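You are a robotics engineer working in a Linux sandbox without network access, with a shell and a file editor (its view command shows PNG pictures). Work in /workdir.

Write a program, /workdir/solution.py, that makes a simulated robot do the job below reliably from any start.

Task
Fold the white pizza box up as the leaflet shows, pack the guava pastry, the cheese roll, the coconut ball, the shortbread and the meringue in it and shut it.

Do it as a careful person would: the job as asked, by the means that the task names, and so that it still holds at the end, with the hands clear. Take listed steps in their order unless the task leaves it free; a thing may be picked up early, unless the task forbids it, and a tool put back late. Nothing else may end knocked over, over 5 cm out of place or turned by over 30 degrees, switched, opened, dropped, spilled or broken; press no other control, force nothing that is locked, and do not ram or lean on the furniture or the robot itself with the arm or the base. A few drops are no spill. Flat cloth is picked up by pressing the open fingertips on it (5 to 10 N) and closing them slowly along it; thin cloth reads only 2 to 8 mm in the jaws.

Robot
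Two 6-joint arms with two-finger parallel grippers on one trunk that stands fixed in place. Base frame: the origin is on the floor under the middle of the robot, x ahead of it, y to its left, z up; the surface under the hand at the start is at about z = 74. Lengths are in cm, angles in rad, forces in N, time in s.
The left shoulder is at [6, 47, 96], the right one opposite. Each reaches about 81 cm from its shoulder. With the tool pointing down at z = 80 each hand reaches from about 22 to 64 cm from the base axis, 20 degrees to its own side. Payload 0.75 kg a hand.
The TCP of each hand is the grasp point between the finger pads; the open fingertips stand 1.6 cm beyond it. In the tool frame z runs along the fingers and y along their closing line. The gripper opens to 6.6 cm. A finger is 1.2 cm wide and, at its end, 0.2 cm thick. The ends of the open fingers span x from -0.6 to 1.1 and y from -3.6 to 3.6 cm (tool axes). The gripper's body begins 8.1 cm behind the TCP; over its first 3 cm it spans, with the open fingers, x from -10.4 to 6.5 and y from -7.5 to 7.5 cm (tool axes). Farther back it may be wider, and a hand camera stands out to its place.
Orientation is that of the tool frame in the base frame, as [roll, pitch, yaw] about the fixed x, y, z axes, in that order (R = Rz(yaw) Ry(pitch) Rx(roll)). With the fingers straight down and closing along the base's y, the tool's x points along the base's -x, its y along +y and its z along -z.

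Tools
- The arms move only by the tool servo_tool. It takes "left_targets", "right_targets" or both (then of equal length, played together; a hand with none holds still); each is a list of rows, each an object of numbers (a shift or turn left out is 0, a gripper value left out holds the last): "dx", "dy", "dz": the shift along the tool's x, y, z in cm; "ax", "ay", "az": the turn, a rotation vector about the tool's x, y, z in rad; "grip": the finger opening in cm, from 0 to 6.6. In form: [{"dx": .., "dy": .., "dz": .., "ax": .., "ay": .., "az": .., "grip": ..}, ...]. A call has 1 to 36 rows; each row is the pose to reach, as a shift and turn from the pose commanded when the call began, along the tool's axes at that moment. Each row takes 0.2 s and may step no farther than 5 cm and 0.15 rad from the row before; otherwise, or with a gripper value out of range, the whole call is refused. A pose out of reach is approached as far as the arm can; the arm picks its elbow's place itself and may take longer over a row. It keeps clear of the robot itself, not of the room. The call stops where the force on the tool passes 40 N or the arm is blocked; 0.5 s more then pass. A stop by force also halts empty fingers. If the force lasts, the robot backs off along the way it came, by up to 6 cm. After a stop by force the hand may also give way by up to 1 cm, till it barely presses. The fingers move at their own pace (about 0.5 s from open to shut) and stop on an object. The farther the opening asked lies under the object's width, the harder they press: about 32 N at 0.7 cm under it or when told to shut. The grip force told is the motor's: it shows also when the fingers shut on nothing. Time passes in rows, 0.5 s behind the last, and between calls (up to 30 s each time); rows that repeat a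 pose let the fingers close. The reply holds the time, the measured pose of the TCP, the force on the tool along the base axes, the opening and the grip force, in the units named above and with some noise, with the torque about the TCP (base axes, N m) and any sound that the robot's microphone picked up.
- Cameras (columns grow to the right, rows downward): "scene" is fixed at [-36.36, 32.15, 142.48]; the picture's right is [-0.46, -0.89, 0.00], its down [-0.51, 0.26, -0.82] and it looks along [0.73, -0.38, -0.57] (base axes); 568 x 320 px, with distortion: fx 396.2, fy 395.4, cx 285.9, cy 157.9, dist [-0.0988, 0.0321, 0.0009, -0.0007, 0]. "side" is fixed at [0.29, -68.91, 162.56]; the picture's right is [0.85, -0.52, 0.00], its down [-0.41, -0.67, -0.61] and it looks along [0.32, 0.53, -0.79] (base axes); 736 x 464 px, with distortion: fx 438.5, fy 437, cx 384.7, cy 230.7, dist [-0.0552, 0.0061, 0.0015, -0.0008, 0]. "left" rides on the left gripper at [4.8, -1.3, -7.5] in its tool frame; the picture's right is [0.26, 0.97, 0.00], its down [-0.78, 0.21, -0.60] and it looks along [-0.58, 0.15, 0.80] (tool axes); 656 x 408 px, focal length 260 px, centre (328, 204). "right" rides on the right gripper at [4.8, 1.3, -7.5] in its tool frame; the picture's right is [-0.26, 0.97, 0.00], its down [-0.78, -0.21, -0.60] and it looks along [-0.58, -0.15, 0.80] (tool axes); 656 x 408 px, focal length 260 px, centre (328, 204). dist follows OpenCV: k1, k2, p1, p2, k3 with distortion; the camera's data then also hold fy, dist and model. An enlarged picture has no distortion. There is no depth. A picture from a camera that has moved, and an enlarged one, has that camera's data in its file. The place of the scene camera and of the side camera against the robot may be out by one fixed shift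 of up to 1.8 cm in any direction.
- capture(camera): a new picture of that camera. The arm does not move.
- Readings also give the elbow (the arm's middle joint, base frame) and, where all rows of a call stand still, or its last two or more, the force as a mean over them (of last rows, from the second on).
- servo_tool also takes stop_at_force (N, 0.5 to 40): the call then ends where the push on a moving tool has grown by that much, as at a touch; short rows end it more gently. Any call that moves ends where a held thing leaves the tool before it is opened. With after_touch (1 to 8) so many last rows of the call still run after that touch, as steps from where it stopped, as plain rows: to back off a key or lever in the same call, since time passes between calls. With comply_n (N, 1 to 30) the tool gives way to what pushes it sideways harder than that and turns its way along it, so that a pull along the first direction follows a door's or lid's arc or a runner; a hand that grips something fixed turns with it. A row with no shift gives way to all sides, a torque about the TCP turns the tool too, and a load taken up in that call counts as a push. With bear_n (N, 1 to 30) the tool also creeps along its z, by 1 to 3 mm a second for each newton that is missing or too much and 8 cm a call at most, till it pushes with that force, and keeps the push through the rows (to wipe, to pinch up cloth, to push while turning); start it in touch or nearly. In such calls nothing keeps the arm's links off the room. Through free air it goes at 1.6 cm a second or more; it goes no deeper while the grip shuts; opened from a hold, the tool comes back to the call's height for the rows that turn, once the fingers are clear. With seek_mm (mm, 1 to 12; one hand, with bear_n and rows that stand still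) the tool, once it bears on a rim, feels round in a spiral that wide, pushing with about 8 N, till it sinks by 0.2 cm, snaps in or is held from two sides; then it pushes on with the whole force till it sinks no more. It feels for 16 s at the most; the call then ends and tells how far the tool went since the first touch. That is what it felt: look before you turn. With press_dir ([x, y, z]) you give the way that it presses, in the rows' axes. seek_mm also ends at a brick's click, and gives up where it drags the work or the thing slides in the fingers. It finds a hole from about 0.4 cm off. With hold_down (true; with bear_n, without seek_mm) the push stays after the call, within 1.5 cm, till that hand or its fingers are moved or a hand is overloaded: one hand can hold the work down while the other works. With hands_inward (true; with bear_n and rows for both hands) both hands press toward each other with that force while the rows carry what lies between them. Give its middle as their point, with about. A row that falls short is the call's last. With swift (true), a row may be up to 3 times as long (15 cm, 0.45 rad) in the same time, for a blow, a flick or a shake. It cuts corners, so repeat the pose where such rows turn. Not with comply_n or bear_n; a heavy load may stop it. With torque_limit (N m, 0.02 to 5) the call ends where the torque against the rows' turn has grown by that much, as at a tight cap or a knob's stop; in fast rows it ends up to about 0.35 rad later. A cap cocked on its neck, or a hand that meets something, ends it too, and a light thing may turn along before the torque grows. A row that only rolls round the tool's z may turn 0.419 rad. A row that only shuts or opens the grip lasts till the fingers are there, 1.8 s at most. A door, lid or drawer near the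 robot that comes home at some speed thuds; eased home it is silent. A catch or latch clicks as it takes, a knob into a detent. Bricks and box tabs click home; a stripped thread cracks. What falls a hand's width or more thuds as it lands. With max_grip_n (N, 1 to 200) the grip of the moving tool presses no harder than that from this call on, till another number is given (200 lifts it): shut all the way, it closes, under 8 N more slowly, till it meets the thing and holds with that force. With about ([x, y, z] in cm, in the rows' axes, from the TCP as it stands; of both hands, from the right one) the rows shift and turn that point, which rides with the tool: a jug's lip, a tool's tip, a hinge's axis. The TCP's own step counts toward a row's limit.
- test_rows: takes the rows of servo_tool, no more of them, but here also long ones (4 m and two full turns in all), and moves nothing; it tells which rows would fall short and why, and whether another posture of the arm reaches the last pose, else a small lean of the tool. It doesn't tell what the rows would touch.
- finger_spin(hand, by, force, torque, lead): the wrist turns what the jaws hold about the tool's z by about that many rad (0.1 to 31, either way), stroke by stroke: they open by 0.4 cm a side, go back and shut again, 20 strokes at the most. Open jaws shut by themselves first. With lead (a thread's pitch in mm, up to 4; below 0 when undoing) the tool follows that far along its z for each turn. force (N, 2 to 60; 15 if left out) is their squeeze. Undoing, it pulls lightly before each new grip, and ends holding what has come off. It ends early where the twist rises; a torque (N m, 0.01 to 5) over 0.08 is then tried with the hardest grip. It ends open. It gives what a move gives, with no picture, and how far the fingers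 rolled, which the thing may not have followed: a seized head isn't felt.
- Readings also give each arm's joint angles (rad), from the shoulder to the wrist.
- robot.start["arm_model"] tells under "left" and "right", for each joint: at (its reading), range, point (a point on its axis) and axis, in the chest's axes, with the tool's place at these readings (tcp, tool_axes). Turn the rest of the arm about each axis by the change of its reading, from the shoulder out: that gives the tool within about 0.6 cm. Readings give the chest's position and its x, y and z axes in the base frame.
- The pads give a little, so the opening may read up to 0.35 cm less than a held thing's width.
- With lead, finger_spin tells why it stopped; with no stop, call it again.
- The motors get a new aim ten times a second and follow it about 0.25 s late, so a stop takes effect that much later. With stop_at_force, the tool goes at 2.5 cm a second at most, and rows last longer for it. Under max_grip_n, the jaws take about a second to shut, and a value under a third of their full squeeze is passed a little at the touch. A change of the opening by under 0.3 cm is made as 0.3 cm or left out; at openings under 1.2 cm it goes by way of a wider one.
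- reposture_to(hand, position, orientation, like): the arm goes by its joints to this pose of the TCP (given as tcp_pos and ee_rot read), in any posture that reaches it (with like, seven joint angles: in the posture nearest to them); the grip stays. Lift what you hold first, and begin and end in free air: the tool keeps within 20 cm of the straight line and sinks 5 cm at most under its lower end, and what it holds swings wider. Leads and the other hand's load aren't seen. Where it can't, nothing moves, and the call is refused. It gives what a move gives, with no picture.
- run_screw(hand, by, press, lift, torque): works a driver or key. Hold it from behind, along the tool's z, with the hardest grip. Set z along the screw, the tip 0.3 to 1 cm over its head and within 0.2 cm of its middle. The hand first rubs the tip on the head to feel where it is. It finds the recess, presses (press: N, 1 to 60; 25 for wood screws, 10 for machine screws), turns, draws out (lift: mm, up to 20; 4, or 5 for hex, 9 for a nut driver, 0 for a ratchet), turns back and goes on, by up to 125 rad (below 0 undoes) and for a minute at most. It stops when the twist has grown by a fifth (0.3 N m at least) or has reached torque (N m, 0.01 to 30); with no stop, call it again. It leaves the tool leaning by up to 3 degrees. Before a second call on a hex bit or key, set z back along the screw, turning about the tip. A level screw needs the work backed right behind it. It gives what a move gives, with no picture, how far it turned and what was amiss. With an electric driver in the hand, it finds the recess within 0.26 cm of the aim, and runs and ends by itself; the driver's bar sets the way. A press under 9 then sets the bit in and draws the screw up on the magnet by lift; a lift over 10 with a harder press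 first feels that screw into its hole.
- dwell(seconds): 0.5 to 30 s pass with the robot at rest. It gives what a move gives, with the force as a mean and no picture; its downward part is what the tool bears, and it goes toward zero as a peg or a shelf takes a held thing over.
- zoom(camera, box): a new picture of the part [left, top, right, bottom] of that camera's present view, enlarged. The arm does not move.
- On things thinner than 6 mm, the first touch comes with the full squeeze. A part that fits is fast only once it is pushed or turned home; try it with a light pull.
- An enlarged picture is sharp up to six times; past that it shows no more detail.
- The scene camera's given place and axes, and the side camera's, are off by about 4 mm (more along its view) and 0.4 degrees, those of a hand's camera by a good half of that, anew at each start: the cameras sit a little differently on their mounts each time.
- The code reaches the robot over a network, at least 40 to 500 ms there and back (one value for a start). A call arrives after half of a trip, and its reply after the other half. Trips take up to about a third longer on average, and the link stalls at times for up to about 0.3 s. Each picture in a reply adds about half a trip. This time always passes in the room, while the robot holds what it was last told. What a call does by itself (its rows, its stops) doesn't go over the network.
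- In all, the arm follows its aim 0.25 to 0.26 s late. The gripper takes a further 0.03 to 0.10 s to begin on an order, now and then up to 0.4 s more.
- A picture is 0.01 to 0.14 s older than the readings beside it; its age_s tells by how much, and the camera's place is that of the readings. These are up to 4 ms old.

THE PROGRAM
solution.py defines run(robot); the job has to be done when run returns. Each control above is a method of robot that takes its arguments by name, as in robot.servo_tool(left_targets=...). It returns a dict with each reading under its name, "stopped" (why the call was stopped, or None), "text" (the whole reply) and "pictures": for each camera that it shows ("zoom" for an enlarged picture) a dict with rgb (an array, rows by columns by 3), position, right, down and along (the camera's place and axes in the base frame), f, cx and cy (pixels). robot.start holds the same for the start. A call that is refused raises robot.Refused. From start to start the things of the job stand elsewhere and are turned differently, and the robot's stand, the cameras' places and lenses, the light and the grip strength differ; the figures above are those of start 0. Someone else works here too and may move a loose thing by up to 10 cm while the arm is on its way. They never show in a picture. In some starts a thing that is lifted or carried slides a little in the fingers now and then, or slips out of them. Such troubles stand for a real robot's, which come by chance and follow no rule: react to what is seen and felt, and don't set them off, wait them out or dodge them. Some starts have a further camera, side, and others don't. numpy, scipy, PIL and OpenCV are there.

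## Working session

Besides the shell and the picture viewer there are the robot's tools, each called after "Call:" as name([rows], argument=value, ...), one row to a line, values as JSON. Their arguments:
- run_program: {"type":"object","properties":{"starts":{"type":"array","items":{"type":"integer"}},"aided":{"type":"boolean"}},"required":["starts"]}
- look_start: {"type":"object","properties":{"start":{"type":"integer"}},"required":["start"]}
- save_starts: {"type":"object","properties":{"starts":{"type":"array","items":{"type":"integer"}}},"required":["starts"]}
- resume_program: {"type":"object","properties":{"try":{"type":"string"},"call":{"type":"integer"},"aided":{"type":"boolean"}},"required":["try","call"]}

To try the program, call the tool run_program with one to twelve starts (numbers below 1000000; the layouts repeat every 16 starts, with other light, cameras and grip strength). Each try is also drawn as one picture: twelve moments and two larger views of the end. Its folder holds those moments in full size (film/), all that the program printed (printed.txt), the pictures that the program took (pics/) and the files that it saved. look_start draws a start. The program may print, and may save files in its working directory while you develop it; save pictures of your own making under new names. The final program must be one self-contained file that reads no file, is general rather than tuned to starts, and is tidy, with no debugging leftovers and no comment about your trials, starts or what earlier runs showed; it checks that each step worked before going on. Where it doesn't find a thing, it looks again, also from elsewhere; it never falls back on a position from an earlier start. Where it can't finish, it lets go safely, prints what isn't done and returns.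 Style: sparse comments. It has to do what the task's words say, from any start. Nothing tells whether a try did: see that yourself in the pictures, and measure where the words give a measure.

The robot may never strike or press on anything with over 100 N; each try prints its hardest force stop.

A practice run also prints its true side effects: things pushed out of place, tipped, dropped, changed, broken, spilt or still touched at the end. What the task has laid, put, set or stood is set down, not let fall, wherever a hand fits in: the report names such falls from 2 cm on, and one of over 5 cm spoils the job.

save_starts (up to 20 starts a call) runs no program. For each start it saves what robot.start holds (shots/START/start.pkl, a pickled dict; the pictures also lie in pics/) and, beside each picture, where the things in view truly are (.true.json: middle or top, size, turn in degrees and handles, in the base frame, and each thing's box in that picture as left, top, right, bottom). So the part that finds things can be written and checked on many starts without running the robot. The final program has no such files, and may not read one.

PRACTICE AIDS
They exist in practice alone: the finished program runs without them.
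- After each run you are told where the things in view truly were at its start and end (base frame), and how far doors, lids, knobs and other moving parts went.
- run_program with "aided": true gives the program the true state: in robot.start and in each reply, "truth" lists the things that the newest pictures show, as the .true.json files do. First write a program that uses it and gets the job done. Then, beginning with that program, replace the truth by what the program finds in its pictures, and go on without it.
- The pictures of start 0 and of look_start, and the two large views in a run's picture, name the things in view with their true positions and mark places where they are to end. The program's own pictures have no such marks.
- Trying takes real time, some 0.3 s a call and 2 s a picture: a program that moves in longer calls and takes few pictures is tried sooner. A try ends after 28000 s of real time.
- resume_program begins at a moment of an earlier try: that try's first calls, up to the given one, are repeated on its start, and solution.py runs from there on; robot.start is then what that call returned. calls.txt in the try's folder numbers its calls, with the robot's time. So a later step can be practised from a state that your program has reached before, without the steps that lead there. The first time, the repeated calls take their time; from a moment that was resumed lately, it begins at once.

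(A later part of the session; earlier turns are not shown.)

```bash
cd /workdir; cat dev/model.py dev/arm.py
```

```text
import numpy as np
import cv2
from scipy.spatial.transform import Rotation as Rot

THICK = 0.28
UP = np.array([0.0, 0.0, 1.0])


def rv(v):
    return Rot.from_rotvec(v).as_matrix()


def rvec(R):
    return Rot.from_matrix(R).as_rotvec()


def frame(R=np.eye(3), p=(0, 0, 0)):
    T = np.eye(4)
    T[:3, :3], T[:3, 3] = R, p
    return T


def apply(T, P):
    return np.asarray(P, float) @ T[:3, :3].T + T[:3, 3]


def turn_about(point, vec):
    R = rv(vec)
    return frame(R, np.asarray(point, float) - R @ np.asarray(point, float))


def both(half):
    return half + [(-x, y) for x, y in half[::-1]]


def make_panels():
    """name: (parent, point on the crease, way the panel lies from it, flat outline)"""
    p = {
        'base': (None, (0, 0), (0, 1), both([(11.15, -9.65), (11.15, 9.65)])),
        'front': ('base', (0, 9.65), (0, 1), both([(11.25, 9.65), (11.25, 14.45)])),
        'top': ('front', (0, 14.45), (0, 1), both([(10.87, 14.45), (10.85, 15.14)])),
        'inner': ('top', (0, 15.14), (0, 1), both([(10.85, 15.14), (10.55, 19.72)])),
        'back': ('base', (0, -9.65), (0, -1), both([(11.15, -14.45), (11.15, -9.65)])),
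        'lid': ('back', (0, -14.45), (0, -1), both([(10.7, -32.78), (10.7, -14.45)])),
        'flap': ('lid', (0, -32.78), (0, -1), both([(9.03, -36.9), (10.22, -32.78)])),
    }
    wing = [(10.7, -32.22), (14.7, -30.7), (14.7, -19.55), (13.95, -18.0), (13.1, -16.75),
            (12.25, -15.85), (11.45, -15.3), (10.7, -15.12)]
    front_ear = [(11.45, 9.32), (15.73, 9.32), (15.73, 13.27), (14.7, 15.3), (11.45, 15.3)]
    back_ear = [(11.45, -14.95), (14.75, -14.95), (15.73, -12.95), (15.73, -9.32), (11.45, -9.32)]
    side = [(11.15, -9.38), (15.95, -9.38), (15.95, 9.38), (11.15, 9.38)]
    for s, n in ((1, '+'), (-1, '-')):
        def put(poly):
            return [(s * x, y) for x, y in poly[::s]]
        p['side' + n] = ('base', (s * 11.15, 0), (s, 0), put(side))
        p['fear' + n] = ('side' + n, (s * 13.6, 9.32), (0, 1), put(front_ear))
        p['bear' + n] = ('side' + n, (s * 13.6, -9.32), (0, -1), put(back_ear))
        p['wing' + n] = ('lid', (s * 10.65, -23.6), (s, 0), put(wing))
    return p


PANELS = make_panels()
SLOTS = [[(s * x, y) for x, y in [(4.34, 8.75), (4.34, 9.2), (7.96, 9.2), (7.96, 8.75)][::s]]
         for s in (1, -1)]


def panel_frames(folds):
    """Where each panel's flat coordinates lie in the box frame, for folds in degrees."""
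    F = {'base': frame(p=(0, 0, THICK / 2))}
    for name, (parent, point, way, _) in PANELS.items():
        if parent:
            axis = np.array([way[1], -way[0], 0.0]) * np.radians(folds.get(name, 0.0))
            F[name] = F[parent] @ turn_about((*point, 0), axis)
    return F


def make_prisms():
    out = {}
    for name, (_, _, _, poly) in PANELS.items():
        a = np.array(poly)
        d = np.roll(a, -1, 0) - a
        n = np.c_[d[:, 1], -d[:, 0], 0 * d[:, 0]] / np.linalg.norm(d, axis=1)[:, None]
        out[name] = (np.vstack([UP, -UP, n]), np.r_[THICK / 2, THICK / 2, (n[:, :2] * a).sum(1)])
    return out


PRISMS = make_prisms()


def cast(F, eye, rays):
    """Depth, panel number and face normal where each ray meets the box."""
    depth = np.full(len(rays), np.inf)
    which = np.full(len(rays), -1)
    face = np.zeros(len(rays), int)
    normal = np.zeros((len(rays), 3))
    for k, (name, (n, d)) in enumerate(PRISMS.items()):
        n = n @ F[name][:3, :3].T
        gap = d + n @ (F[name][:3, 3] - eye)
        rate = rays @ n.T
        t = gap / np.where(abs(rate) < 1e-9, 1e-9, rate)
        entry = np.where(rate < 0, t, -np.inf)
        near, far = entry.max(1), np.where(rate >= 0, t, np.inf).min(1)
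        hit = (near < far) & (near > 0) & (near < depth)
        depth[hit], which[hit], face[hit] = near[hit], k, entry.argmax(1)[hit]
        normal[hit] = n[face[hit]]
    return depth, which, face, normal


def make_samples(step=0.45):
    names, pts, outs, slot = [], [], [], []
    polys = [(n, v[3], False) for n, v in PANELS.items()] + [('base', s, True) for s in SLOTS]
    for name, poly, is_slot in polys:
        a = np.array(poly)
        for p, q in zip(a, np.roll(a, -1, 0)):
            length = np.linalg.norm(q - p)
            n = max(1, int(length / step))
            for u in (np.arange(n) + 0.5) / n:
                names.append(name)
                pts.append([*(p + u * (q - p)), 0])
                outs.append([(q - p)[1] / length, -(q - p)[0] / length, 0])
                slot.append(is_slot)
    index = np.array([list(PANELS).index(n) for n in names])
    return index, np.array(pts), np.array(outs), np.array(slot)


S_PANEL, S_POINT, S_OUT, S_SLOT = make_samples()


class View:
    """A picture with its camera; pose is the camera's frame (right, down, along)."""

    def __init__(self, pic):
        self.rgb = np.asarray(pic['rgb'])
        self.h, self.w = self.rgb.shape[:2]
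        self.K = np.array([[pic['f'], 0, pic['cx'] - 0.5],
                           [0, pic.get('fy', pic['f']), pic['cy'] - 0.5], [0, 0, 1.0]])
        self.dist = np.array(pic['dist'] if pic.get('dist') is not None else np.zeros(5), float)
        axes = np.c_[pic['right'], pic['down'], pic['along']]
        self.pose = frame(Rot.from_matrix(axes).as_matrix(), pic['position'])

    def project(self, pose, P):
        Q = (np.asarray(P, float) - pose[:3, 3]) @ pose[:3, :3]
        z = np.maximum(Q[..., 2], 1e-3)
        x, y = Q[..., 0] / z, Q[..., 1] / z
        k1, k2, p1, p2, k3 = self.dist
        r = np.minimum(x * x + y * y, 2.0)
        g = 1 + r * (k1 + r * (k2 + r * k3))
        x, y = x * g + 2 * p1 * x * y + p2 * (r + 2 * x * x), y * g + p1 * (r + 2 * y * y) + 2 * p2 * x * y
        return np.stack([self.K[0, 2] + self.K[0, 0] * x, self.K[1, 2] + self.K[1, 1] * y], -1)

    def rays(self, pose, uv):
        xy = cv2.undistortPoints(np.asarray(uv, float).reshape(-1, 1, 2), self.K, self.dist)[:, 0]
        d = np.c_[xy, np.ones(len(xy))] @ pose[:3, :3].T
        return d / np.linalg.norm(d, axis=1)[:, None]

    def inside(self, uv, margin=2):
        return ((uv[..., 0] >= margin) & (uv[..., 0] < self.w - 1 - margin)
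                & (uv[..., 1] >= margin) & (uv[..., 1] < self.h - 1 - margin))


def place_samples(F, index, local):
    M = np.array([F[n] for n in PANELS])[index]
    return np.einsum('nij,nj->ni', M[:, :3, :3], local) + M[:, :3, 3]


def visible_edges(view, pose, folds):
    """Edge points of the faces that the camera sees: panel, flat place, pixel, normal, kind."""
    F = panel_frames(folds)
    eye = pose[:3, 3]
    facing = np.array([np.sign((eye - F[n][:3, 3]) @ F[n][:3, 2]) for n in PANELS])
    local = S_POINT + np.outer(facing[S_PANEL], UP) * THICK / 2
    P = place_samples(F, S_PANEL, local)
    uv = view.project(pose, P)
    along = view.project(pose, place_samples(F, S_PANEL, local + 0.05 * np.cross(UP, S_OUT))) - uv
    out = view.project(pose, place_samples(F, S_PANEL, local + 0.05 * S_OUT)) - uv
    n = np.c_[along[:, 1], -along[:, 0]] / (np.linalg.norm(along, axis=1)[:, None] + 1e-9)
    n *= np.sign((n * out).sum(1))[:, None]
    keep = np.flatnonzero(view.inside(uv) & ((P - eye) @ pose[:3, 2] > 2))
    if not len(keep):
        return S_PANEL[keep], local[keep], uv[keep], n[keep], keep
    _, which, face, normal = cast(F, eye, view.rays(pose, uv[keep] - 1.2 * n[keep]))
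    d1, _, face1, normal1 = cast(F, eye, view.rays(pose, uv[keep] + 1.2 * n[keep]))
    d2, _, _, _ = cast(F, eye, view.rays(pose, uv[keep] + (2 + view.K[0, 0] * THICK / np.linalg.norm(P[keep] - eye, axis=1))[:, None] * n[keep]))
    own = (which == S_PANEL[keep]) & (face < 2)
    behind = d1 - np.linalg.norm(P[keep] - eye, axis=1)
    free = np.isinf(d1) | ((face1 >= 2) & np.isinf(d2)) | S_SLOT[keep]
    step = (behind > 1.0) | (face1 >= 2)
    bend = (normal * normal1).sum(1) < 0.8
    kind = np.where(free, 0, np.where(step, 1, np.where(bend, 2, -1)))
    ok = own & (kind >= 0)
    keep = keep[ok]
    return S_PANEL[keep], local[keep], uv[keep], n[keep], kind[ok]
from model import *

TABLE = 74.0
TIP = np.array([0.3, 0.0, 1.6])
DOWN = np.diag([-1.0, 1.0, -1.0])
JOINTS = [0, 1, 3, 4, 5, 6]
STIFFNESS = 100 * np.array([74.0, 230, 222, 47, 170, 10])
MOUNT = {'left': frame(rv([-0.543, -0.418, 1.264]), [4.76, -1.258, -7.504]),
         'right': frame(rv([-0.448, -0.582, 1.760]), [4.775, 1.262, -7.464])}


def inv(T):
    return frame(T[:3, :3].T, -T[:3, :3].T @ T[:3, 3])


def gap(A, B):
    """Shift and turn that take pose A to pose B, in the outer frame's axes."""
    return np.r_[B[:3, 3] - A[:3, 3], rvec(B[:3, :3] @ A[:3, :3].T)]


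def nudge(T, d):
    return frame(rv(d[3:]) @ T[:3, :3], T[:3, 3] + d[:3])


class Arm:
    """Kinematics of one arm. Poses are those of the point between the fingertips."""

    def __init__(self, side, start):
        m = start['arm_model'][side]
        chest = frame(np.array(start['chest axes']).T, start['chest position'])
        self.side = side
        self.at = np.array(m['at'])[JOINTS]
        self.range = np.array(m['range'])[JOINTS]
        self.point = apply(chest, np.array(m['point'])[JOINTS])
        self.axis = np.array(m['axis'])[JOINTS] @ chest[:3, :3].T
        self.axis /= np.linalg.norm(self.axis, axis=1)[:, None]
        self.cross = [np.cross(np.eye(3), a) for a in self.axis]
        self.home = chest @ frame(Rot.from_matrix(np.array(m['tool_axes']).T).as_matrix(), m['tcp'])
        self.cal = np.zeros(15)
        self.band = np.radians([0.2, 0.55, 0.5, 0.25, 0.2, 0.35])
        self.bias = np.zeros(6)
        self.doubt = np.tile(np.diag(np.radians([0.4, 0.15]) ** 2), (6, 1, 1))
        self.read(start)
        self.settle()
        self.grip = self.opening

    def settle(self):
        """Take the reading as the command, as the robot does after a stop."""
        self.aim, self.sent = self.q.copy(), self.chain(self.q)[0]
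        self.way, self.push, self.led = np.zeros(6), np.zeros(6), np.zeros(6)
        self.doubt[:, 0, 0] += np.radians(0.4) ** 2

    def lead(self, q, push):
        """How far the joints' commands must lie ahead for a force and torque at the tips."""
        if not push.any():
            return np.zeros(6)
        T, J, _ = self.chain(q)
        return J.T @ np.r_[push[:3], push[3:] + np.cross(T[:3, :3] @ TIP, push[:3])] / STIFFNESS

    def chain(self, q):
        R, p = np.eye(3), np.zeros(3)
        axes, points = np.zeros((6, 3)), np.zeros((6, 3))
        for i, a in enumerate(q - self.at):
            axes[i], points[i] = R @ self.axis[i], R @ self.point[i] + p
            K = self.cross[i]
            R = R @ (np.eye(3) + np.sin(a) * K + (1 - np.cos(a)) * K @ K)
            p = points[i] - R @ self.point[i]
        T = frame(R, p) @ self.home
        return T, np.vstack([np.cross(axes, T[:3, 3] - points).T, axes.T]), points

    def invert(self, T, q, steps=12):
        for _ in range(steps):
            now, J, _ = self.chain(q)
            e = gap(now, T) * [1, 1, 1, 20, 20, 20]
            if e @ e < 1e-5:
                break
            J = J * np.array([1, 1, 1, 20, 20, 20])[:, None]
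            step = np.linalg.solve(J.T @ J + 0.05 * np.eye(6), J.T @ e)
            q = q + step / max(1.0, abs(step).max() / 0.4)
        return q, np.linalg.norm(e)

    def read(self, reply):
        s = self.side
        T = frame(Rot.from_euler('xyz', reply[s + '_ee_rot']).as_matrix(), reply[s + '_tcp_pos'])
        joints = np.array(reply[s + '_joint angles'])[JOINTS]
        self.q = (joints + self.invert(T, joints)[0]) / 2
        self.opening = reply[s + '_opening']
        self.force = np.array(reply[s + '_wrist_force'])

    def tool(self, q, cal=None):
        cal = self.cal if cal is None else cal
        return frame(p=cal[12:]) @ self.chain(q + cal[:6])[0]

    def camera(self, cal=None):
        cal = self.cal if cal is None else cal
        return self.tool(self.q, cal) @ nudge(MOUNT[self.side], np.r_[cal[6:9], cal[9:12]])

    def pose(self, q=None):
        return self.tool(self.q if q is None else q) @ frame(p=TIP)

    def solve(self, T, q, steps=12):
        q, miss = self.invert(frame(p=-self.cal[12:]) @ T @ frame(p=-TIP), q + self.cal[:6], steps)
        return q - self.cal[:6], miss

    def allows(self, q):
        return bool((q > self.range[:, 0] + 0.04).all() and (q < self.range[:, 1] - 0.04).all() and q[2] > 0.36 and q[4] > 0.17)

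    def spans(self, T):
        """A quick test of whether the wrist would lie within the arm's length."""
        return np.linalg.norm(T[:3, 3] - 21.6 * T[:3, 2] - self.point[1]) < 61.5

    def posture(self, T):
        """Joint angles for a pose with the elbow up and the wrist not flipped, or None."""
        if not self.spans(T):
            return None
        wrist = T[:3, 3] - 21.6 * T[:3, 2] - self.point[1]
        swing = np.arctan2(wrist[1], wrist[0]) * np.sign(self.axis[0][2])
        q = np.array([swing, 0.3, 1.3, 0.0, 1.5, 0.0])
        q[5] = rvec(self.pose(q)[:3, :3].T @ T[:3, :3])[2]
        q, miss = self.solve(T, q, 40)
        q[5] = (q[5] + np.pi) % (2 * np.pi) - np.pi
        return q if miss < 0.1 and self.allows(q) else None
```

```bash
cd /workdir; cat dev/rig.py dev/scene.py
```

```text
from arm import *
import time

FOLDS = [n for n in PANELS if n != 'base']
CAL = {'right': slice(0, 15), 'left': slice(15, 30)}
CAM = {'scene': slice(30, 36), 'side': slice(36, 42)}
BOX, FOLD = slice(42, 45), slice(45, 45 + len(FOLDS))


def sample(img, uv):
    uv = uv.astype(np.float32)
    return cv2.remap(img, uv[..., 0], uv[..., 1], cv2.INTER_LINEAR, borderMode=cv2.BORDER_REPLICATE)


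def finger_edges(opening):
    rows = []
    a, b = np.array([0.8, opening / 2 + 0.015, 1.6]), np.array([-0.21, opening / 2 + 0.015, 1.6])
    for s in (1, -1):
        for p, d, u in ((a, b - a, np.linspace(0.25, 0.75, 6)),
                        (b, [-1.747, 0.471, -5], np.linspace(0.08, 0.85, 14)),
                        (a + [0, 0.15, 0], [0.989, 2.234, -5], np.linspace(0.08, 0.6, 12))):
            rows.append(np.c_[p + np.outer(u, d), np.tile(d, (len(u), 1))] * [1, s, 1, 1, s, 1])
    return np.vstack(rows)


def finger_mask(view, mount, opening):
    mask = np.zeros((view.h, view.w), np.uint8)
    for s in (1, -1):
        pts = [(x, s * (opening / 2 + y), z) for z, xs, ys in
               ((1.6, (-0.21, 0.8), (0, 0.2)), (-3.0, (-1.85, 1.75), (0.4, 2.3)),
                (-5.0, (-2.7, 2.5), (0.6, 3.1)), (-7.5, (-2.7, 2.0), (0.6, 3.1)))
               for x in xs for y in ys]
        uv = np.clip(view.project(mount, pts), -3000, 3000)
        cv2.fillConvexPoly(mask, cv2.convexHull(uv.astype(np.int32)), 1)
    return cv2.dilate(mask, np.ones((7, 7), np.uint8))


class Edges:
    """Edge strengths of a picture along given normals."""

    def __init__(self, view, mask=None):
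        rgb = cv2.GaussianBlur(view.rgb.astype(np.float32), (0, 0), 0.7)
        white = rgb.min(2)
        top = np.percentile(white, 98)
        self.view = view
        self.white = (white / top).astype(np.float32)
        self.hidden = (np.zeros_like(white) if mask is None else mask).astype(np.float32)
        dark = (rgb.max(2) < 0.3 * top).astype(np.uint8)
        dark = cv2.morphologyEx(dark, cv2.MORPH_OPEN, np.ones((7, 7), np.uint8))
        self.hidden = np.maximum(self.hidden, cv2.dilate(dark, np.ones((3, 3), np.uint8)))

    def profile(self, uv, n, kind, reach):
        s = np.arange(-reach - 2, reach + 2.01, 0.5)
        pts = uv[:, None] + s[None, :, None] * n[:, None]
        w = sample(self.white, pts)
        inner, outer = w[:, 2:-6], w[:, 6:-2]
        g = (inner - outer) / np.maximum(np.maximum(inner, outer), 0.4)
        g = np.where(kind[:, None] == 0, g, abs(g) * 2)
        seen = (sample(self.hidden, pts[:, 4:-4]) < 0.1) & self.view.inside(pts[:, 4:-4])
        return s[4:-4], np.where(seen & (w[:, :-8] > 0.3), np.minimum(g, 0.35) + 0.05 * g, 0), seen

    def match(self, uv, n, kind, reach):
        s, g, seen = self.profile(uv, n, kind, reach)
        k = np.clip((g * np.exp(-0.5 * (s / reach) ** 2)).argmax(1), 1, len(s) - 2)
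        r = np.arange(len(k))
        wide = sample(self.white, uv[:, None] + (s[k][:, None] + np.arange(-2.5, 2.6, 0.5))[..., None] * n[:, None])
        slope = wide[:, :-1] - wide[:, 1:]
        slope = np.maximum(slope * np.sign(slope[:, 3:7].sum(1))[:, None], 0) ** 2 + 1e-9
        off = s[k] + slope @ np.arange(-2.25, 2.3, 0.5) / slope.sum(1)
        return off, g[r, k] > 0.08, seen[:, len(s) // 2]


class Rig:
    def __init__(self, robot):
        self.robot = robot
        self.arms = {s: Arm(s, robot.start) for s in CAL}
        self.x = np.zeros(FOLD.stop)
        arm = [0.02, 0.01, 0.01, 0.06, 0.06, 0.06] + [0.2] * 3 + [0.004] * 3
        self.P = np.diag(np.square(arm + [0.01, 0.01, 0.3] + arm + [1.0, 1.0, 0.3]
                                   + ([1.5] * 3 + [0.008] * 3) * 2 + [1.5, 1.5, 0.05] + [0.1] * len(FOLDS)))
        self.reply = robot.start

    def box(self, x=None):
        bx, by, turn = (self.x if x is None else x)[BOX]
        return frame(rv([0, 0, turn]), [bx, by, TABLE])

    @property
    def folds(self):
        return dict(zip(FOLDS, self.x[FOLD]))

    def expect(self, name, angle, spread):
        i = FOLD.start + FOLDS.index(name)
        self.x[i] = angle
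        self.P[i, :] = self.P[:, i] = 0
        self.P[i, i] = spread ** 2

    def loosen(self, shift, turn):
        self.P[BOX, BOX] += np.diag([shift, shift, turn]) ** 2

    def store(self, x, P):
        self.x, self.P = x, (P + P.T) / 2
        for s, arm in self.arms.items():
            arm.cal = x[CAL[s]]

    def eye(self, camera, view, x):
        if camera in CAL:
            return inv(self.box(x)) @ self.arms[camera].camera(x[CAL[camera]])
        return inv(self.box(x)) @ nudge(view.pose, x[CAM[camera]])

    def picture(self, camera):
        return View(self.robot.capture(camera=camera)['pictures'][camera])

    def hidden(self, camera, view):
        if camera not in CAL:
            return np.zeros((view.h, view.w), np.uint8)
        arm = self.arms[camera]
        return finger_mask(view, nudge(MOUNT[camera], arm.cal[6:12]), arm.opening)

    def fit_mount(self, side, view):
        arm, part = self.arms[side], slice(CAL[side].start + 6, CAL[side].start + 12)
        E = finger_edges(arm.opening)
        value = cv2.GaussianBlur(view.rgb.astype(np.float32).max(2), (0, 0), 0.6)
        d, prior = self.x[part].copy(), np.linalg.inv(self.P[part, part])
        for reach in (16, 8, 4, 3):
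            def pixels(d, pts=E[:, :3]):
                return view.project(nudge(MOUNT[side], d), pts)
            uv = pixels(d)
            t = pixels(d, E[:, :3] + 0.01 * E[:, 3:]) - uv
            n = np.c_[t[:, 1], -t[:, 0]] / np.linalg.norm(t, axis=1)[:, None]
            core = np.repeat(pixels(d, [[0, s * (arm.opening / 2 + 0.5), -1] for s in (1, -1)]), len(E) // 2, 0)
            n *= np.sign(((uv - core) * n).sum(1))[:, None]
            s = np.arange(-reach - 1, reach + 1.01, 0.25)
            p = sample(value, uv[:, None] + s[None, :, None] * n[:, None])
            g = np.where(p[:, :-8] < 110, p[:, 8:] - p[:, :-8], 0)
            ok = (g.max(1) > 30) & view.inside(uv)
            target = uv + s[4:-4][g.argmax(1)][:, None] * n
            for _ in range(3):
                e = ((pixels(d) - target) * n).sum(1)
                J = np.stack([((pixels(d + h) - pixels(d)) * n).sum(1) / 1e-4 for h in 1e-4 * np.eye(6)], 1)
                scale = max(0.6, reach / 5)
                w = ok / (scale ** 2 + e ** 2) * 0.3
                H = J.T @ (J * w[:, None]) + prior
                d = d - np.linalg.solve(H, J.T @ (w * e) + prior @ (d - self.x[part]))
        if (ok & (abs(e) < 1)).sum() < 30:
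            return False
        self.x[part] = d
        self.P[part, part] = np.linalg.inv(H) + np.diag([0.03] * 3 + [0.0] * 3) ** 2
        self.store(self.x, self.P)
        return True

    def fit(self, camera, view, guess, reaches):
        """Fit the box to one picture; gives the new state, its covariance and the match."""
        edges = Edges(view, self.hidden(camera, view))
        pose0, folds0 = self.eye(camera, view, self.x), guess[FOLD]
        m = 6 + len(FOLDS)
        G = np.zeros((m, len(self.x)))
        G[6:, FOLD] = np.eye(len(FOLDS))
        for i in np.r_[CAL.get(camera) or CAM[camera], BOX]:
            x = self.x.copy()
            x[i] += 1e-5
            G[:6, i] = gap(pose0, self.eye(camera, view, x)) / 1e-5
        S = G @ self.P @ G.T + np.diag([0.04] * 3 + [0.0015] * 3 + [0.3] * len(FOLDS)) ** 2
        prior = np.linalg.inv(S)
        y = np.r_[gap(pose0, self.eye(camera, view, guess)), 0 * folds0]
        free = list(range(6)) + [i for i in range(6, m) if S[i, i] > 0.5]

        def unpack(y):
            return nudge(pose0, y[:6]), dict(zip(FOLDS, folds0 + y[6:]))

        for reach in reaches:
            index, local, uv, n, kind = visible_edges(view, *unpack(y))
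            if len(index) < 10:
                return None
            off, found, seen = edges.match(uv, n, kind, reach)
            target = uv + off[:, None] * n

            def misfit(y):
                pose, folds = unpack(y)
                return ((view.project(pose, place_samples(panel_frames(folds), index, local)) - target) * n).sum(1)

            e = misfit(y)
            J = np.zeros((len(e), m))
            for i in free:
                J[:, i] = (misfit(y + 1e-4 * np.eye(m)[i]) - e) / 1e-4
            scale, step = max(0.7, reach / 4), np.zeros(m)
            for _ in range(5):
                w = found * np.where(kind == 0, 0.3, 0.15) / (1 + ((e + J @ step) / scale) ** 2) ** 2 / scale ** 2
                H = J.T @ (J * w[:, None]) + prior
                step = -np.linalg.solve(H, J.T @ (w * e) + prior @ y)
            y, e = y + step, e + J @ step
        gain = self.P @ G.T @ prior
        good = found & (abs(e) < 1.5)
        outline = seen & (kind == 0)
        missed, there = (np.bincount(index[k], minlength=len(PANELS)) for k in (outline & ~good, outline))
        return dict(missing=[list(PANELS)[i] for i in np.argsort(-missed) if i and missed[i] > max(5, 0.45 * there[i])],
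                    x=np.r_[self.x[:FOLD.start], folds0] + gain @ y, P=self.P - gain @ (S - np.linalg.inv(H)) @ gain.T,
                    score=good.sum() - 1.5 * (seen & ~good).sum() - y @ prior @ y / 2,
                    count=int(good.sum()), share=(good & outline).sum() / max(1, outline.sum()),
                    surprise=float(y @ prior @ y), pose=unpack(y)[0], folds=unpack(y)[1])

    def plan(self, arm, path, speed=2.5, spin=0.11):
        """Rows of joint angles, opening and push through (pose, opening[, push]) points."""
        rows, q, last, grip, push = [], arm.aim, arm.pose(arm.aim), arm.grip, arm.push
        for T, opening, *more in path:
            d = gap(last, T)
            load = more[0] if more else np.zeros(6)
            opening = grip if opening is None else opening
            n = max(1, int(np.ceil(max(np.linalg.norm(d[:3]) / speed, np.linalg.norm(d[3:]) / spin,
                                       np.linalg.norm((load - push)[:3]) / 7) - 0.01)))
            u0 = 0.0
            for end in np.arange(1, n + 1) / n:
                while u0 < end:
                    u = end
                    ahead, miss = arm.solve(nudge(last, d * u), q)
                    parts = np.ceil(abs(ahead - q).max() / (1.6 * spin))
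                    if parts > 1:
                        u = u0 + (end - u0) / parts
                        ahead, miss = arm.solve(nudge(last, d * u), q)
                    if miss > 0.1 or not arm.allows(ahead) or len(rows) > 400:
                        raise OutOfReach(f'{arm.side} hand: {T[:3, 3].round(1)}')
                    q, u0 = ahead, u
                    rows.append((q, grip + (opening - grip) * u, push + (load - push) * u))
            last, grip, push = T, opening, load
        return rows

    def send(self, plans, **options):
        """Play joint rows, leading each joint by its friction band and by the push wanted."""
        total = max(len(p) for p in plans.values())
        for first in range(0, total, 34):
            targets, last = {}, {}
            for side, rows in plans.items():
                arm, out, before = self.arms[side], [], np.eye(4)
                for k in range(first, min(first + 34, total)):
                    q, grip, push = rows[min(k, len(rows) - 1)]
                    lead = arm.lead(q, push)
                    arm.way = np.clip(arm.way + (q + lead - arm.aim - arm.led) / np.radians(0.15), -1, 1)
                    T = arm.chain(q + lead + arm.bias + arm.band * arm.way)[0]
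                    arm.aim, arm.grip, arm.push, arm.led = q, grip, push, lead
                    d = gap(np.eye(4), inv(arm.sent) @ T)
                    step = gap(before, frame(rv(d[3:]), d[:3]))
                    step /= max(1.0, np.linalg.norm(step[:3]) / 4.9, np.linalg.norm(step[3:]) / 0.147)
                    before = nudge(before, step)
                    d, T = gap(np.eye(4), before), arm.sent @ before
                    out.append(dict(zip(('dx', 'dy', 'dz', 'ax', 'ay', 'az', 'grip'),
                                        map(float, [*d, np.clip(grip, 0, 6.6)]))))
                targets[side + '_targets'], last[side] = out + out[-1:], T
            self.reply = self.robot.servo_tool(**targets, **options)
            for side, arm in self.arms.items():
                arm.read(self.reply)
                arm.sent = last.get(side, arm.sent)
            if self.reply['stopped'] or 'out of reach' in self.reply['text']:
                for side in plans:
                    self.arms[side].settle()
                return False
        return True

    def move(self, side, path, speed=2.5, spin=0.11, **options):
        return self.send({side: self.plan(self.arms[side], path, speed, spin)}, **options)

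    def route(self, side, poses, opening=None):
        """Straight lines through free air, the wrist turning within its range."""
        arm = self.arms[side]
        path, q = [], arm.aim
        for T in poses:
            goal = arm.posture(T)
            if goal is None:
                raise OutOfReach(f'{side} hand: {T[:3, 3].round(1)}')
            p0 = arm.pose(q)[:3, 3]
            n = int(abs(goal - q)[3:].max() / 0.5) + 1
            for u in np.arange(1, n + 1) / n:
                path.append((frame(arm.pose(q + u * (goal - q))[:3, :3], p0 + u * (T[:3, 3] - p0)), opening))
            q = goal
        return path

    def travel(self, side, poses, opening=None, speed=3.8):
        ok = self.move(side, self.route(side, poses, opening), speed, 0.125)
        if ok:
            self.learn(side)
        return ok

    def learn(self, side):
        """In free air, what is left between aim and reading is the servo's own error."""
        arm = self.arms[side]
        for j in range(6):
            h = np.array([1.0, arm.way[j]])
            P = arm.doubt[j] + np.diag(np.radians([0.08, 0.02]) ** 2)
            gain = P @ h / (h @ P @ h + np.radians(0.12) ** 2)
            arm.bias[j], arm.band[j] = [arm.bias[j], arm.band[j]] + gain * (arm.aim[j] - arm.q[j])
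            arm.doubt[j] = P - np.outer(gain, h @ P)
        arm.band = np.clip(arm.band, 0.001, 0.02)

    def error(self, side):
        arm = self.arms[side]
        return gap(arm.pose(arm.aim), arm.pose())


class OutOfReach(Exception):
    pass
from rig import *

CELL = 0.5
GRID = np.stack(np.meshgrid(np.arange(5, 90, CELL), np.arange(-100, 60, CELL), indexing='ij'), -1)


def balanced(view):
    """The picture scaled so that the white card reads 1 in each colour."""
    rgb = cv2.GaussianBlur(view.rgb.astype(np.float32), (0, 0), 1.0)
    low = rgb.min(2)
    bright = (low > np.percentile(low, 90)) & (low < 250)
    return rgb / np.maximum(np.median(rgb[bright], 0) if bright.sum() > 500 else np.full(3, 255.0), 60)


def surfaces(view):
    """Masks of white card and of the bare teal table."""
    r, g, b = np.moveaxis(balanced(view), 2, 0)
    low, high = np.minimum(np.minimum(r, g), b), np.maximum(np.maximum(r, g), b)
    return (low > 0.55) & (low > 0.82 * high), (g > 0.17) & (r < 0.8 * g) & (b < 1.16 * g) & (b > 0.75 * g)


def on_table(view, pose, masks, z=TABLE):
    """Picture masks laid out on the table's grid."""
    P = np.dstack([GRID, np.full(GRID.shape[:2], z)])
    uv = view.project(pose, P)
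    seen = view.inside(uv) & ((P - pose[:3, 3]) @ pose[:3, 2] > 3)
    return [seen & (sample(m.astype(np.float32), uv) > 0.5) for m in masks]


def locate(rig, camera, view, turns):
    """Best place and turn for the box's outline in one picture, and how well it matches."""
    pose, box = rig.box() @ rig.eye(camera, view, rig.x), rig.box()
    white, _ = surfaces(view)
    free = ~rig.hidden(camera, view).astype(bool)
    white, free = on_table(view, pose, [white & free, free])
    vote = np.pad(np.where(white, 1.0, -1.0) * free, 100).astype(np.float32)
    F, eye, best = panel_frames(rig.folds), pose[:3, 3], (-np.inf,)
    for turn in turns:
        shape = np.zeros((201, 201), np.uint8)
        for name, (_, _, _, poly) in PANELS.items():
            P = apply(box @ frame(rv(UP * turn)) @ F[name], np.c_[poly, np.zeros(len(poly))])
            P = eye + (P - eye) * ((eye[2] - TABLE) / np.maximum(eye[2] - P[:, 2:], 3))
            cv2.fillPoly(shape, [np.round((P - box[:3, 3])[:, 1::-1] / CELL + 100).astype(np.int32)], 1)
        outer, inner = (cv2.morphologyEx(shape, op, np.ones((7, 7), np.uint8)) for op in (cv2.MORPH_DILATE, cv2.MORPH_ERODE))
        weight = (0.3 * shape + 2.0 * shape - inner - outer).astype(np.float32)
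        score = cv2.matchTemplate(vote, weight, cv2.TM_CCORR) * (GRID[..., 0] < 60)
        i = np.unravel_index(score.argmax(), score.shape)
        best = max(best, (score[i] * CELL ** 2, *GRID[i], rig.x[BOX][2] + turn))
    return np.array(best[1:]), best[0]
```

```bash
cd /workdir; cat dev/hands.py
```

```text
from scene import *

WIDE = 6.6
PLATFORM = (18.6, 92.5)
BODY = np.array([(x, y, z) for x, y in ((-4.0, 7.5), (-4.0, -7.5), (3.0, 7.5), (3.0, -7.5), (6.0, 2.5), (6.0, -2.5))
                 for z in (-9.7, -12.7)] + [(x, y, -20.0) for x in (-3.5, 3.5) for y in (-3.5, 3.5)]
                + [(-10.7, y, z) for y in (-2.4, 2.4) for z in (-11.5, -16.0)])


def shell(*spans):
    P = np.stack(np.meshgrid(*(np.linspace(a, b, int((b - a) / 1.2) + 2) for a, b in spans)), -1).reshape(-1, 3)
    return P[((P == P.min(0)) | (P == P.max(0))).any(1)]


HULL = np.vstack([shell((-4.3, 2.7), (-7.5, 7.5), (-12.7, -9.7)), shell((3.4, 6.2), (-2.7, 2.7), (-11.5, -8.7)),
                  shell((-10.7, -4.3), (-2.4, 2.4), (-16.2, -11.4)), shell((-3.8, 3.8), (-3.5, 3.5), (-25, -12.7))])
FINGER = np.array([(x * (0.5 - 0.28 * z), y * (0.2 - 0.44 * z) - (1 - y) * 0.094 * z, z) for z in np.arange(-9, 0.1, 1.0)
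                   for x in (-1, -0.5, 0, 0.5, 1) for y in (0, 0.5, 1)]).clip([-2.6, 0, -10], [2.1, 3, 0])


def fingers(opening, beyond=0.0):
    P = FINGER[FINGER[:, 2] <= -beyond] + [0, opening / 2, 0]
    return np.vstack([P, P * [1, -1, 1]])


def leeway(folds, T, opening, beyond=3.0):
    """Room between the box or the table and a hand posed in the box's frame; the fingers' ends don't count."""
    P = apply(T, np.vstack([HULL, fingers(opening, beyond)]))
    room = [P[:len(HULL), 2].min() - 2.5]
    for name, F in list(panel_frames(folds).items())[1:]:
        n, d = PRISMS[name]
        room.append((apply(inv(F), P) @ n.T - d).max(1).min() - 0.4)
    return min(room)


class Unfinished(Exception):
    pass


def upright(yaw=0.0, lean=0.0, toward=90.0):
    """Hand pointing down, turned by yaw; its top leans toward a compass direction (degrees)."""
    way = np.array([np.cos(np.radians(toward)), np.sin(np.radians(toward)), 0])
    return rv(np.cross(UP, way) * np.radians(lean)) @ rv(UP * np.radians(yaw)) @ DOWN


def raised(T, by):
    return frame(p=by * UP) @ T


def box_at(place):
    return frame(rv(UP * place[2]), [*place[:2], TABLE])


def off_platform(T):
    P = apply(T, BODY)
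    return bool(((P[:, 0] > PLATFORM[0]) | (P[:, 2] > PLATFORM[1])).all())


class Hands(Rig):
    """Moving about over the table and keeping track of the box."""

    def __init__(self, robot):
        super().__init__(robot)
        self.shots = []
        self.mounted = set()

    def note(self, tag, side='right'):
        pass

    def reaches(self, side, T):
        return off_platform(T) and self.arms[side].posture(T) is not None

    def hop(self, side, T, opening=None, height=8.0):
        """Go to a pose by way of a height that clears the box's walls."""
        arm = self.arms[side]
        now = arm.pose(arm.aim)
        far = np.linalg.norm(gap(now, T) * [1, 1, 0, 4, 4, 4]) > 1.5
        before = [raised(now, TABLE + height - now[2, 3])] * bool(far and now[2, 3] < TABLE + height - 1.2)
        after = [raised(T, TABLE + height - T[2, 3])] * bool(far and T[2, 3] < TABLE + height - 1.2)
        before, after = ([P for P in (raised(V, -by) for V in via for by in (0, 1.5, 3, 6, 12)) if arm.posture(P) is not None][:1]
                         for via in (before, after))
        for _ in range(3):
            if self.travel(side, before + after + [T], opening):
                return
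            self.move(side, [(raised(arm.pose(arm.aim), 4), None)])
            before = []
        raise Unfinished(f'the {side} hand is blocked')

    def shot(self, side):
        view = self.picture(side)
        if side not in self.mounted and self.arms[side].opening > 6 and self.fit_mount(side, view):
            self.mounted.add(side)
        return view

    def best_fit(self, side, view, guesses, reaches=(24, 16, 10, 6, 4, 3)):
        """Fit from each of several guesses of the state and keep the one that matches best."""
        def best_of(guesses, reaches):
            return max(filter(None, (self.fit(side, view, x, reaches) for x in guesses)), key=lambda f: f['score'], default=None)

        best = best_of(guesses, reaches)
        missing = best['missing'][:2] if best and best['count'] > 30 and best['share'] > 0.4 else []
        for name in dict.fromkeys(n for m in missing for n in (m, PANELS[m][0]) if n != 'base'):
            if not best['missing']:
                break
            i, P = FOLD.start + FOLDS.index(name), self.P.copy()
            self.P[i, i] += 36
            rival = best_of([np.r_[best['x'][:i], a, best['x'][i + 1:]] for a in range(-5, 105, 12)], (12, 7, 4, 3))
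            if rival and rival['count'] > best['count'] + 5 and rival['score'] > best['score'] + 12:
                best = rival
            else:
                self.P = P
        self.seen = (view, best)
        if best and best['count'] > 30 and best['share'] > 0.72 and best['surprise'] < 30:
            self.store(best['x'], best['P'])
            return True
        return False

    def variants(self, part, values):
        out = [self.x.copy() for _ in values]
        for x, value in zip(out, values):
            x[part] = value
        return out

    def search(self, side, view, turn=45, moved=True):
        """Find the box anywhere in a picture."""
        x, P = self.x.copy(), self.P.copy()
        place, _ = locate(self, side, view, np.radians(np.arange(-turn, turn + 1, 3)))
        steps = [(0, 0, 0), (2, 0, 0.08), (-2, 0, -0.08), (0, 3, -0.08), (0, -3, 0.08), (2, -3, -0.12), (-2, 3, 0.12)]
        if moved:
            self.x[BOX] = place
            self.P[BOX, :] = self.P[:, BOX] = 0
            self.loosen(3, 0.1)
        if self.best_fit(side, view, self.variants(BOX, place + steps), (40, 24, 16, 10, 6, 4, 3)) \
                and self.seen[1]['count'] > 80:
            return True
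        self.store(x, P)
        return False

    def overview(self, side='right'):
        """Look for the box from high up, from several places if need be."""
        for x, y, yaw in ((30, -28, 0), (36, -18, 0), (32, -42, 0), (38, -30, 90), (26, -15, 0)):
            self.hop('right', frame(upright(yaw), (x, y, TABLE + 29)), WIDE, 29)
            if self.search('right', self.shot('right')):
                return
        raise Unfinished('the box is not to be seen')

    def see(self, side='right', guesses=({},), drift=1.0):
        """Update the box's place from the hand's camera; guesses are rival sets of changed folds."""
        view = self.shot(side)
        self.loosen(drift, 0.03 * drift)
        self.P[FOLD, FOLD] += np.diag([2.0 * (abs(a) > 2) for a in self.x[FOLD]])
        for name in guesses[0]:
            self.expect(name, guesses[0][name], 6)
        states = self.variants(FOLD, [list({**self.folds, **guess}.values()) for guess in guesses])
        if self.best_fit(side, view, states):
            return True
        shifts = [apply(self.box(), step)[:2] for step in ((2, 0, 0), (-2, 0, 0), (0, 2, 0), (0, -2, 0))]
        if self.best_fit(side, view, [np.r_[x[:BOX.start], shift, x[BOX.stop - 1:]] for x in states for shift in shifts]):
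            return True
        if self.search(side, view, 21):
            return True
        self.overview()
        return False

    def stand_over(self, side, pose_of, opening=WIDE, height=8.0):
        """Go to a pose given in terms of the box, until a look confirms its place."""
        for attempt in range(5):
            T = pose_of()
            self.hop(side, T, opening, height)
            close = self.see(side)
            if np.linalg.norm(gap(T, pose_of())[:3]) < 1.5 and (close or attempt):
                return None if close else self.hop(side, pose_of(), opening, height)
        raise Unfinished('the box does not stay in its place')

    def survey(self):
        """Find the box, learn the right arm's errors on it and map the free part of the table."""
        self.x[BOX] = 38, -25, 0
        self.overview()
        middle = np.array([np.clip(self.x[BOX][0], 36, 41), np.clip(self.x[BOX][1], -32, -22), TABLE])
        for offset, yaw, lean, toward in (((0, -8, 22), 0, 15, 180), ((2, -14, 17), 90, 0, 0), ((-6, 2, 11), 90, 25, -20),
                                          ((4, 14, 16), -90, 15, 150), ((-2, 6, 10), 0, 0, 0)):
            self.hop('right', frame(upright(yaw, lean, toward), middle + offset), WIDE)
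            if self.see(drift=0.02):
                self.shots.append((self.seen[0], self.arms['right'].q.copy()))
            self.note('survey')
        self.map_table()

    def map_table(self):
        arm = self.arms['right']
        mount = nudge(MOUNT['right'], arm.cal[6:12])
        free = np.zeros(GRID.shape[:2], np.uint8)
        for view, q in self.shots:
            free |= on_table(view, arm.tool(q) @ mount, [surfaces(view)[1] & ~finger_mask(view, mount, WIDE).astype(bool)])[0]
        self.shots = []
        rows = free[:, (GRID[0, :, 1] > -70) & (GRID[0, :, 1] < 0)].sum(1) > 12
        self.table_edge = GRID[rows.argmax(), 0, 0]
        free[GRID[..., 0] < self.table_edge + 2] = 1
        for poly in self.outline(self.x[BOX]):
            cv2.fillPoly(free, [np.round((poly - GRID[0, 0])[:, ::-1] / CELL).astype(np.int32)], 1)
        free = cv2.morphologyEx(free, cv2.MORPH_CLOSE, np.ones((3, 3), np.uint8))
        count, label, stats, _ = cv2.connectedComponentsWithStats(1 - free)
        blocked = (stats[:, cv2.CC_STAT_AREA] * CELL ** 2 > 120)[label] & (label > 0)
        self.room = cv2.distanceTransform((~blocked).astype(np.uint8), cv2.DIST_L2, 5) * CELL

    def outline(self, place):
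        F, B = panel_frames(self.folds), box_at(place)
        return [apply(B @ F[n], np.c_[v[3], np.zeros(len(v[3]))])[:, :2] for n, v in PANELS.items()]

    def clearance(self, places):
        """Free table round the parts of the box that lie low, at each of these places."""
        P = place_samples(panel_frames(self.folds), S_PANEL, S_POINT)
        P = P[P[:, 2] < 1.5][::3]
        c, s = np.cos(places[:, 2:]), np.sin(places[:, 2:])
        i = (places[:, :1] + c * P[:, 0] - s * P[:, 1] - GRID[0, 0, 0]) / CELL
        j = (places[:, 1:2] + s * P[:, 0] + c * P[:, 1] - GRID[0, 0, 1]) / CELL
        return self.room[np.clip(i.round().astype(int), 0, len(GRID) - 1),
                         np.clip(j.round().astype(int), 0, GRID.shape[1] - 1)].min(1)

    def let_go(self, side='right', opening=WIDE, by=6.5):
        arm = self.arms[side]
        T = arm.pose(arm.aim)
        self.move(side, [(T, opening), (raised(T, 0.5), opening), (raised(T, by), opening)])
        self.learn(side)

    def make_room(self, want, suits, margin=2.5):
        """Unless the hands reach all that they need to, bring the box to the nearest free place where they do."""
        def fits(place):
            return suits(box_at(place))

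        for _ in range(4):
            if fits(self.x[BOX]):
                return True
            turns = np.radians([-8, -4, 0, 4, 8]) if max(self.folds['side+'], self.folds['side-']) > 55 else self.x[BOX][2:]
            steps = np.stack(np.meshgrid(np.arange(-7, 7.1, 0.5), np.arange(-12, 12.1, 1.5), turns), -1).reshape(-1, 3)
            places = steps + [*want, 0]
            room = self.clearance(places)
            cost = np.linalg.norm(steps * [1, 0.4, 12], axis=1) + 2.5 * np.maximum(0, margin - room)
            order = [i for i in cost.argsort() if room[i] > 0.4 and places[i, 0] > self.table_edge + 7][:400]
            place = next((p for p in places[order] if fits(p) and fits(p - [0.5, 0, 0]) and fits(p + [0.5, -0.7, 0])), None)
            if place is None:
                return False
            self.shift_box(place)
        return fits(self.x[BOX])

    def shift_box(self, place):
        """Carry the box by a raised side, or drag it under the fingertips while it is flat."""
        holds = [frame(upright(90), (s * (11.15 + 1.2 * np.cos(np.radians(self.folds[n]))), y, 2.3))
                 for s, n in ((1, 'side+'), (-1, 'side-')) for y in (-3, 4) if self.folds[n] > 55]
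        hold = next((H for H in holds if self.reaches('right', self.box() @ H) and self.reaches('right', box_at(place) @ H)), None)
        if hold is None:
            place = np.r_[place[:2], self.x[BOX][2]]
            H = frame(upright(0), (3, 0, THICK))
            self.stand_over('right', lambda: raised(self.box() @ H, 7))
            A, B = self.box() @ H, box_at(place) @ H
            way = (B - A)[:3, 3] / (np.linalg.norm((B - A)[:3, 3]) + 1e-6)
            down = np.r_[-12 * UP, 0, 0, 0]
            pull = down + np.r_[5 * way, 0, 0, 0]
            self.move('right', [(raised(A, 0.5), WIDE), (A, WIDE, down), (A, WIDE, pull), (B, WIDE, pull), (B, WIDE, down)], 1.5)
            self.let_go()
        else:
            self.stand_over('right', lambda: raised(self.box() @ hold, 5.5))
            A, B = self.box() @ hold, box_at(place) @ hold
            self.move('right', [(A, 3.5), (A, 2), (A, 1), (A, 0), (A, 0), (raised(A, 0.15), 0)], 2, max_grip_n=200)
            self.move('right', [(raised(B, 0.15), 0)], 1.5, 0.06)
            self.move('right', [(B, 1), (B, 2.5), (B, 4), (raised(B, 5.5), WIDE)])
            self.learn('right')
        self.x[BOX] = place
        self.note('shifted')
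        self.see(drift=1.3)
```

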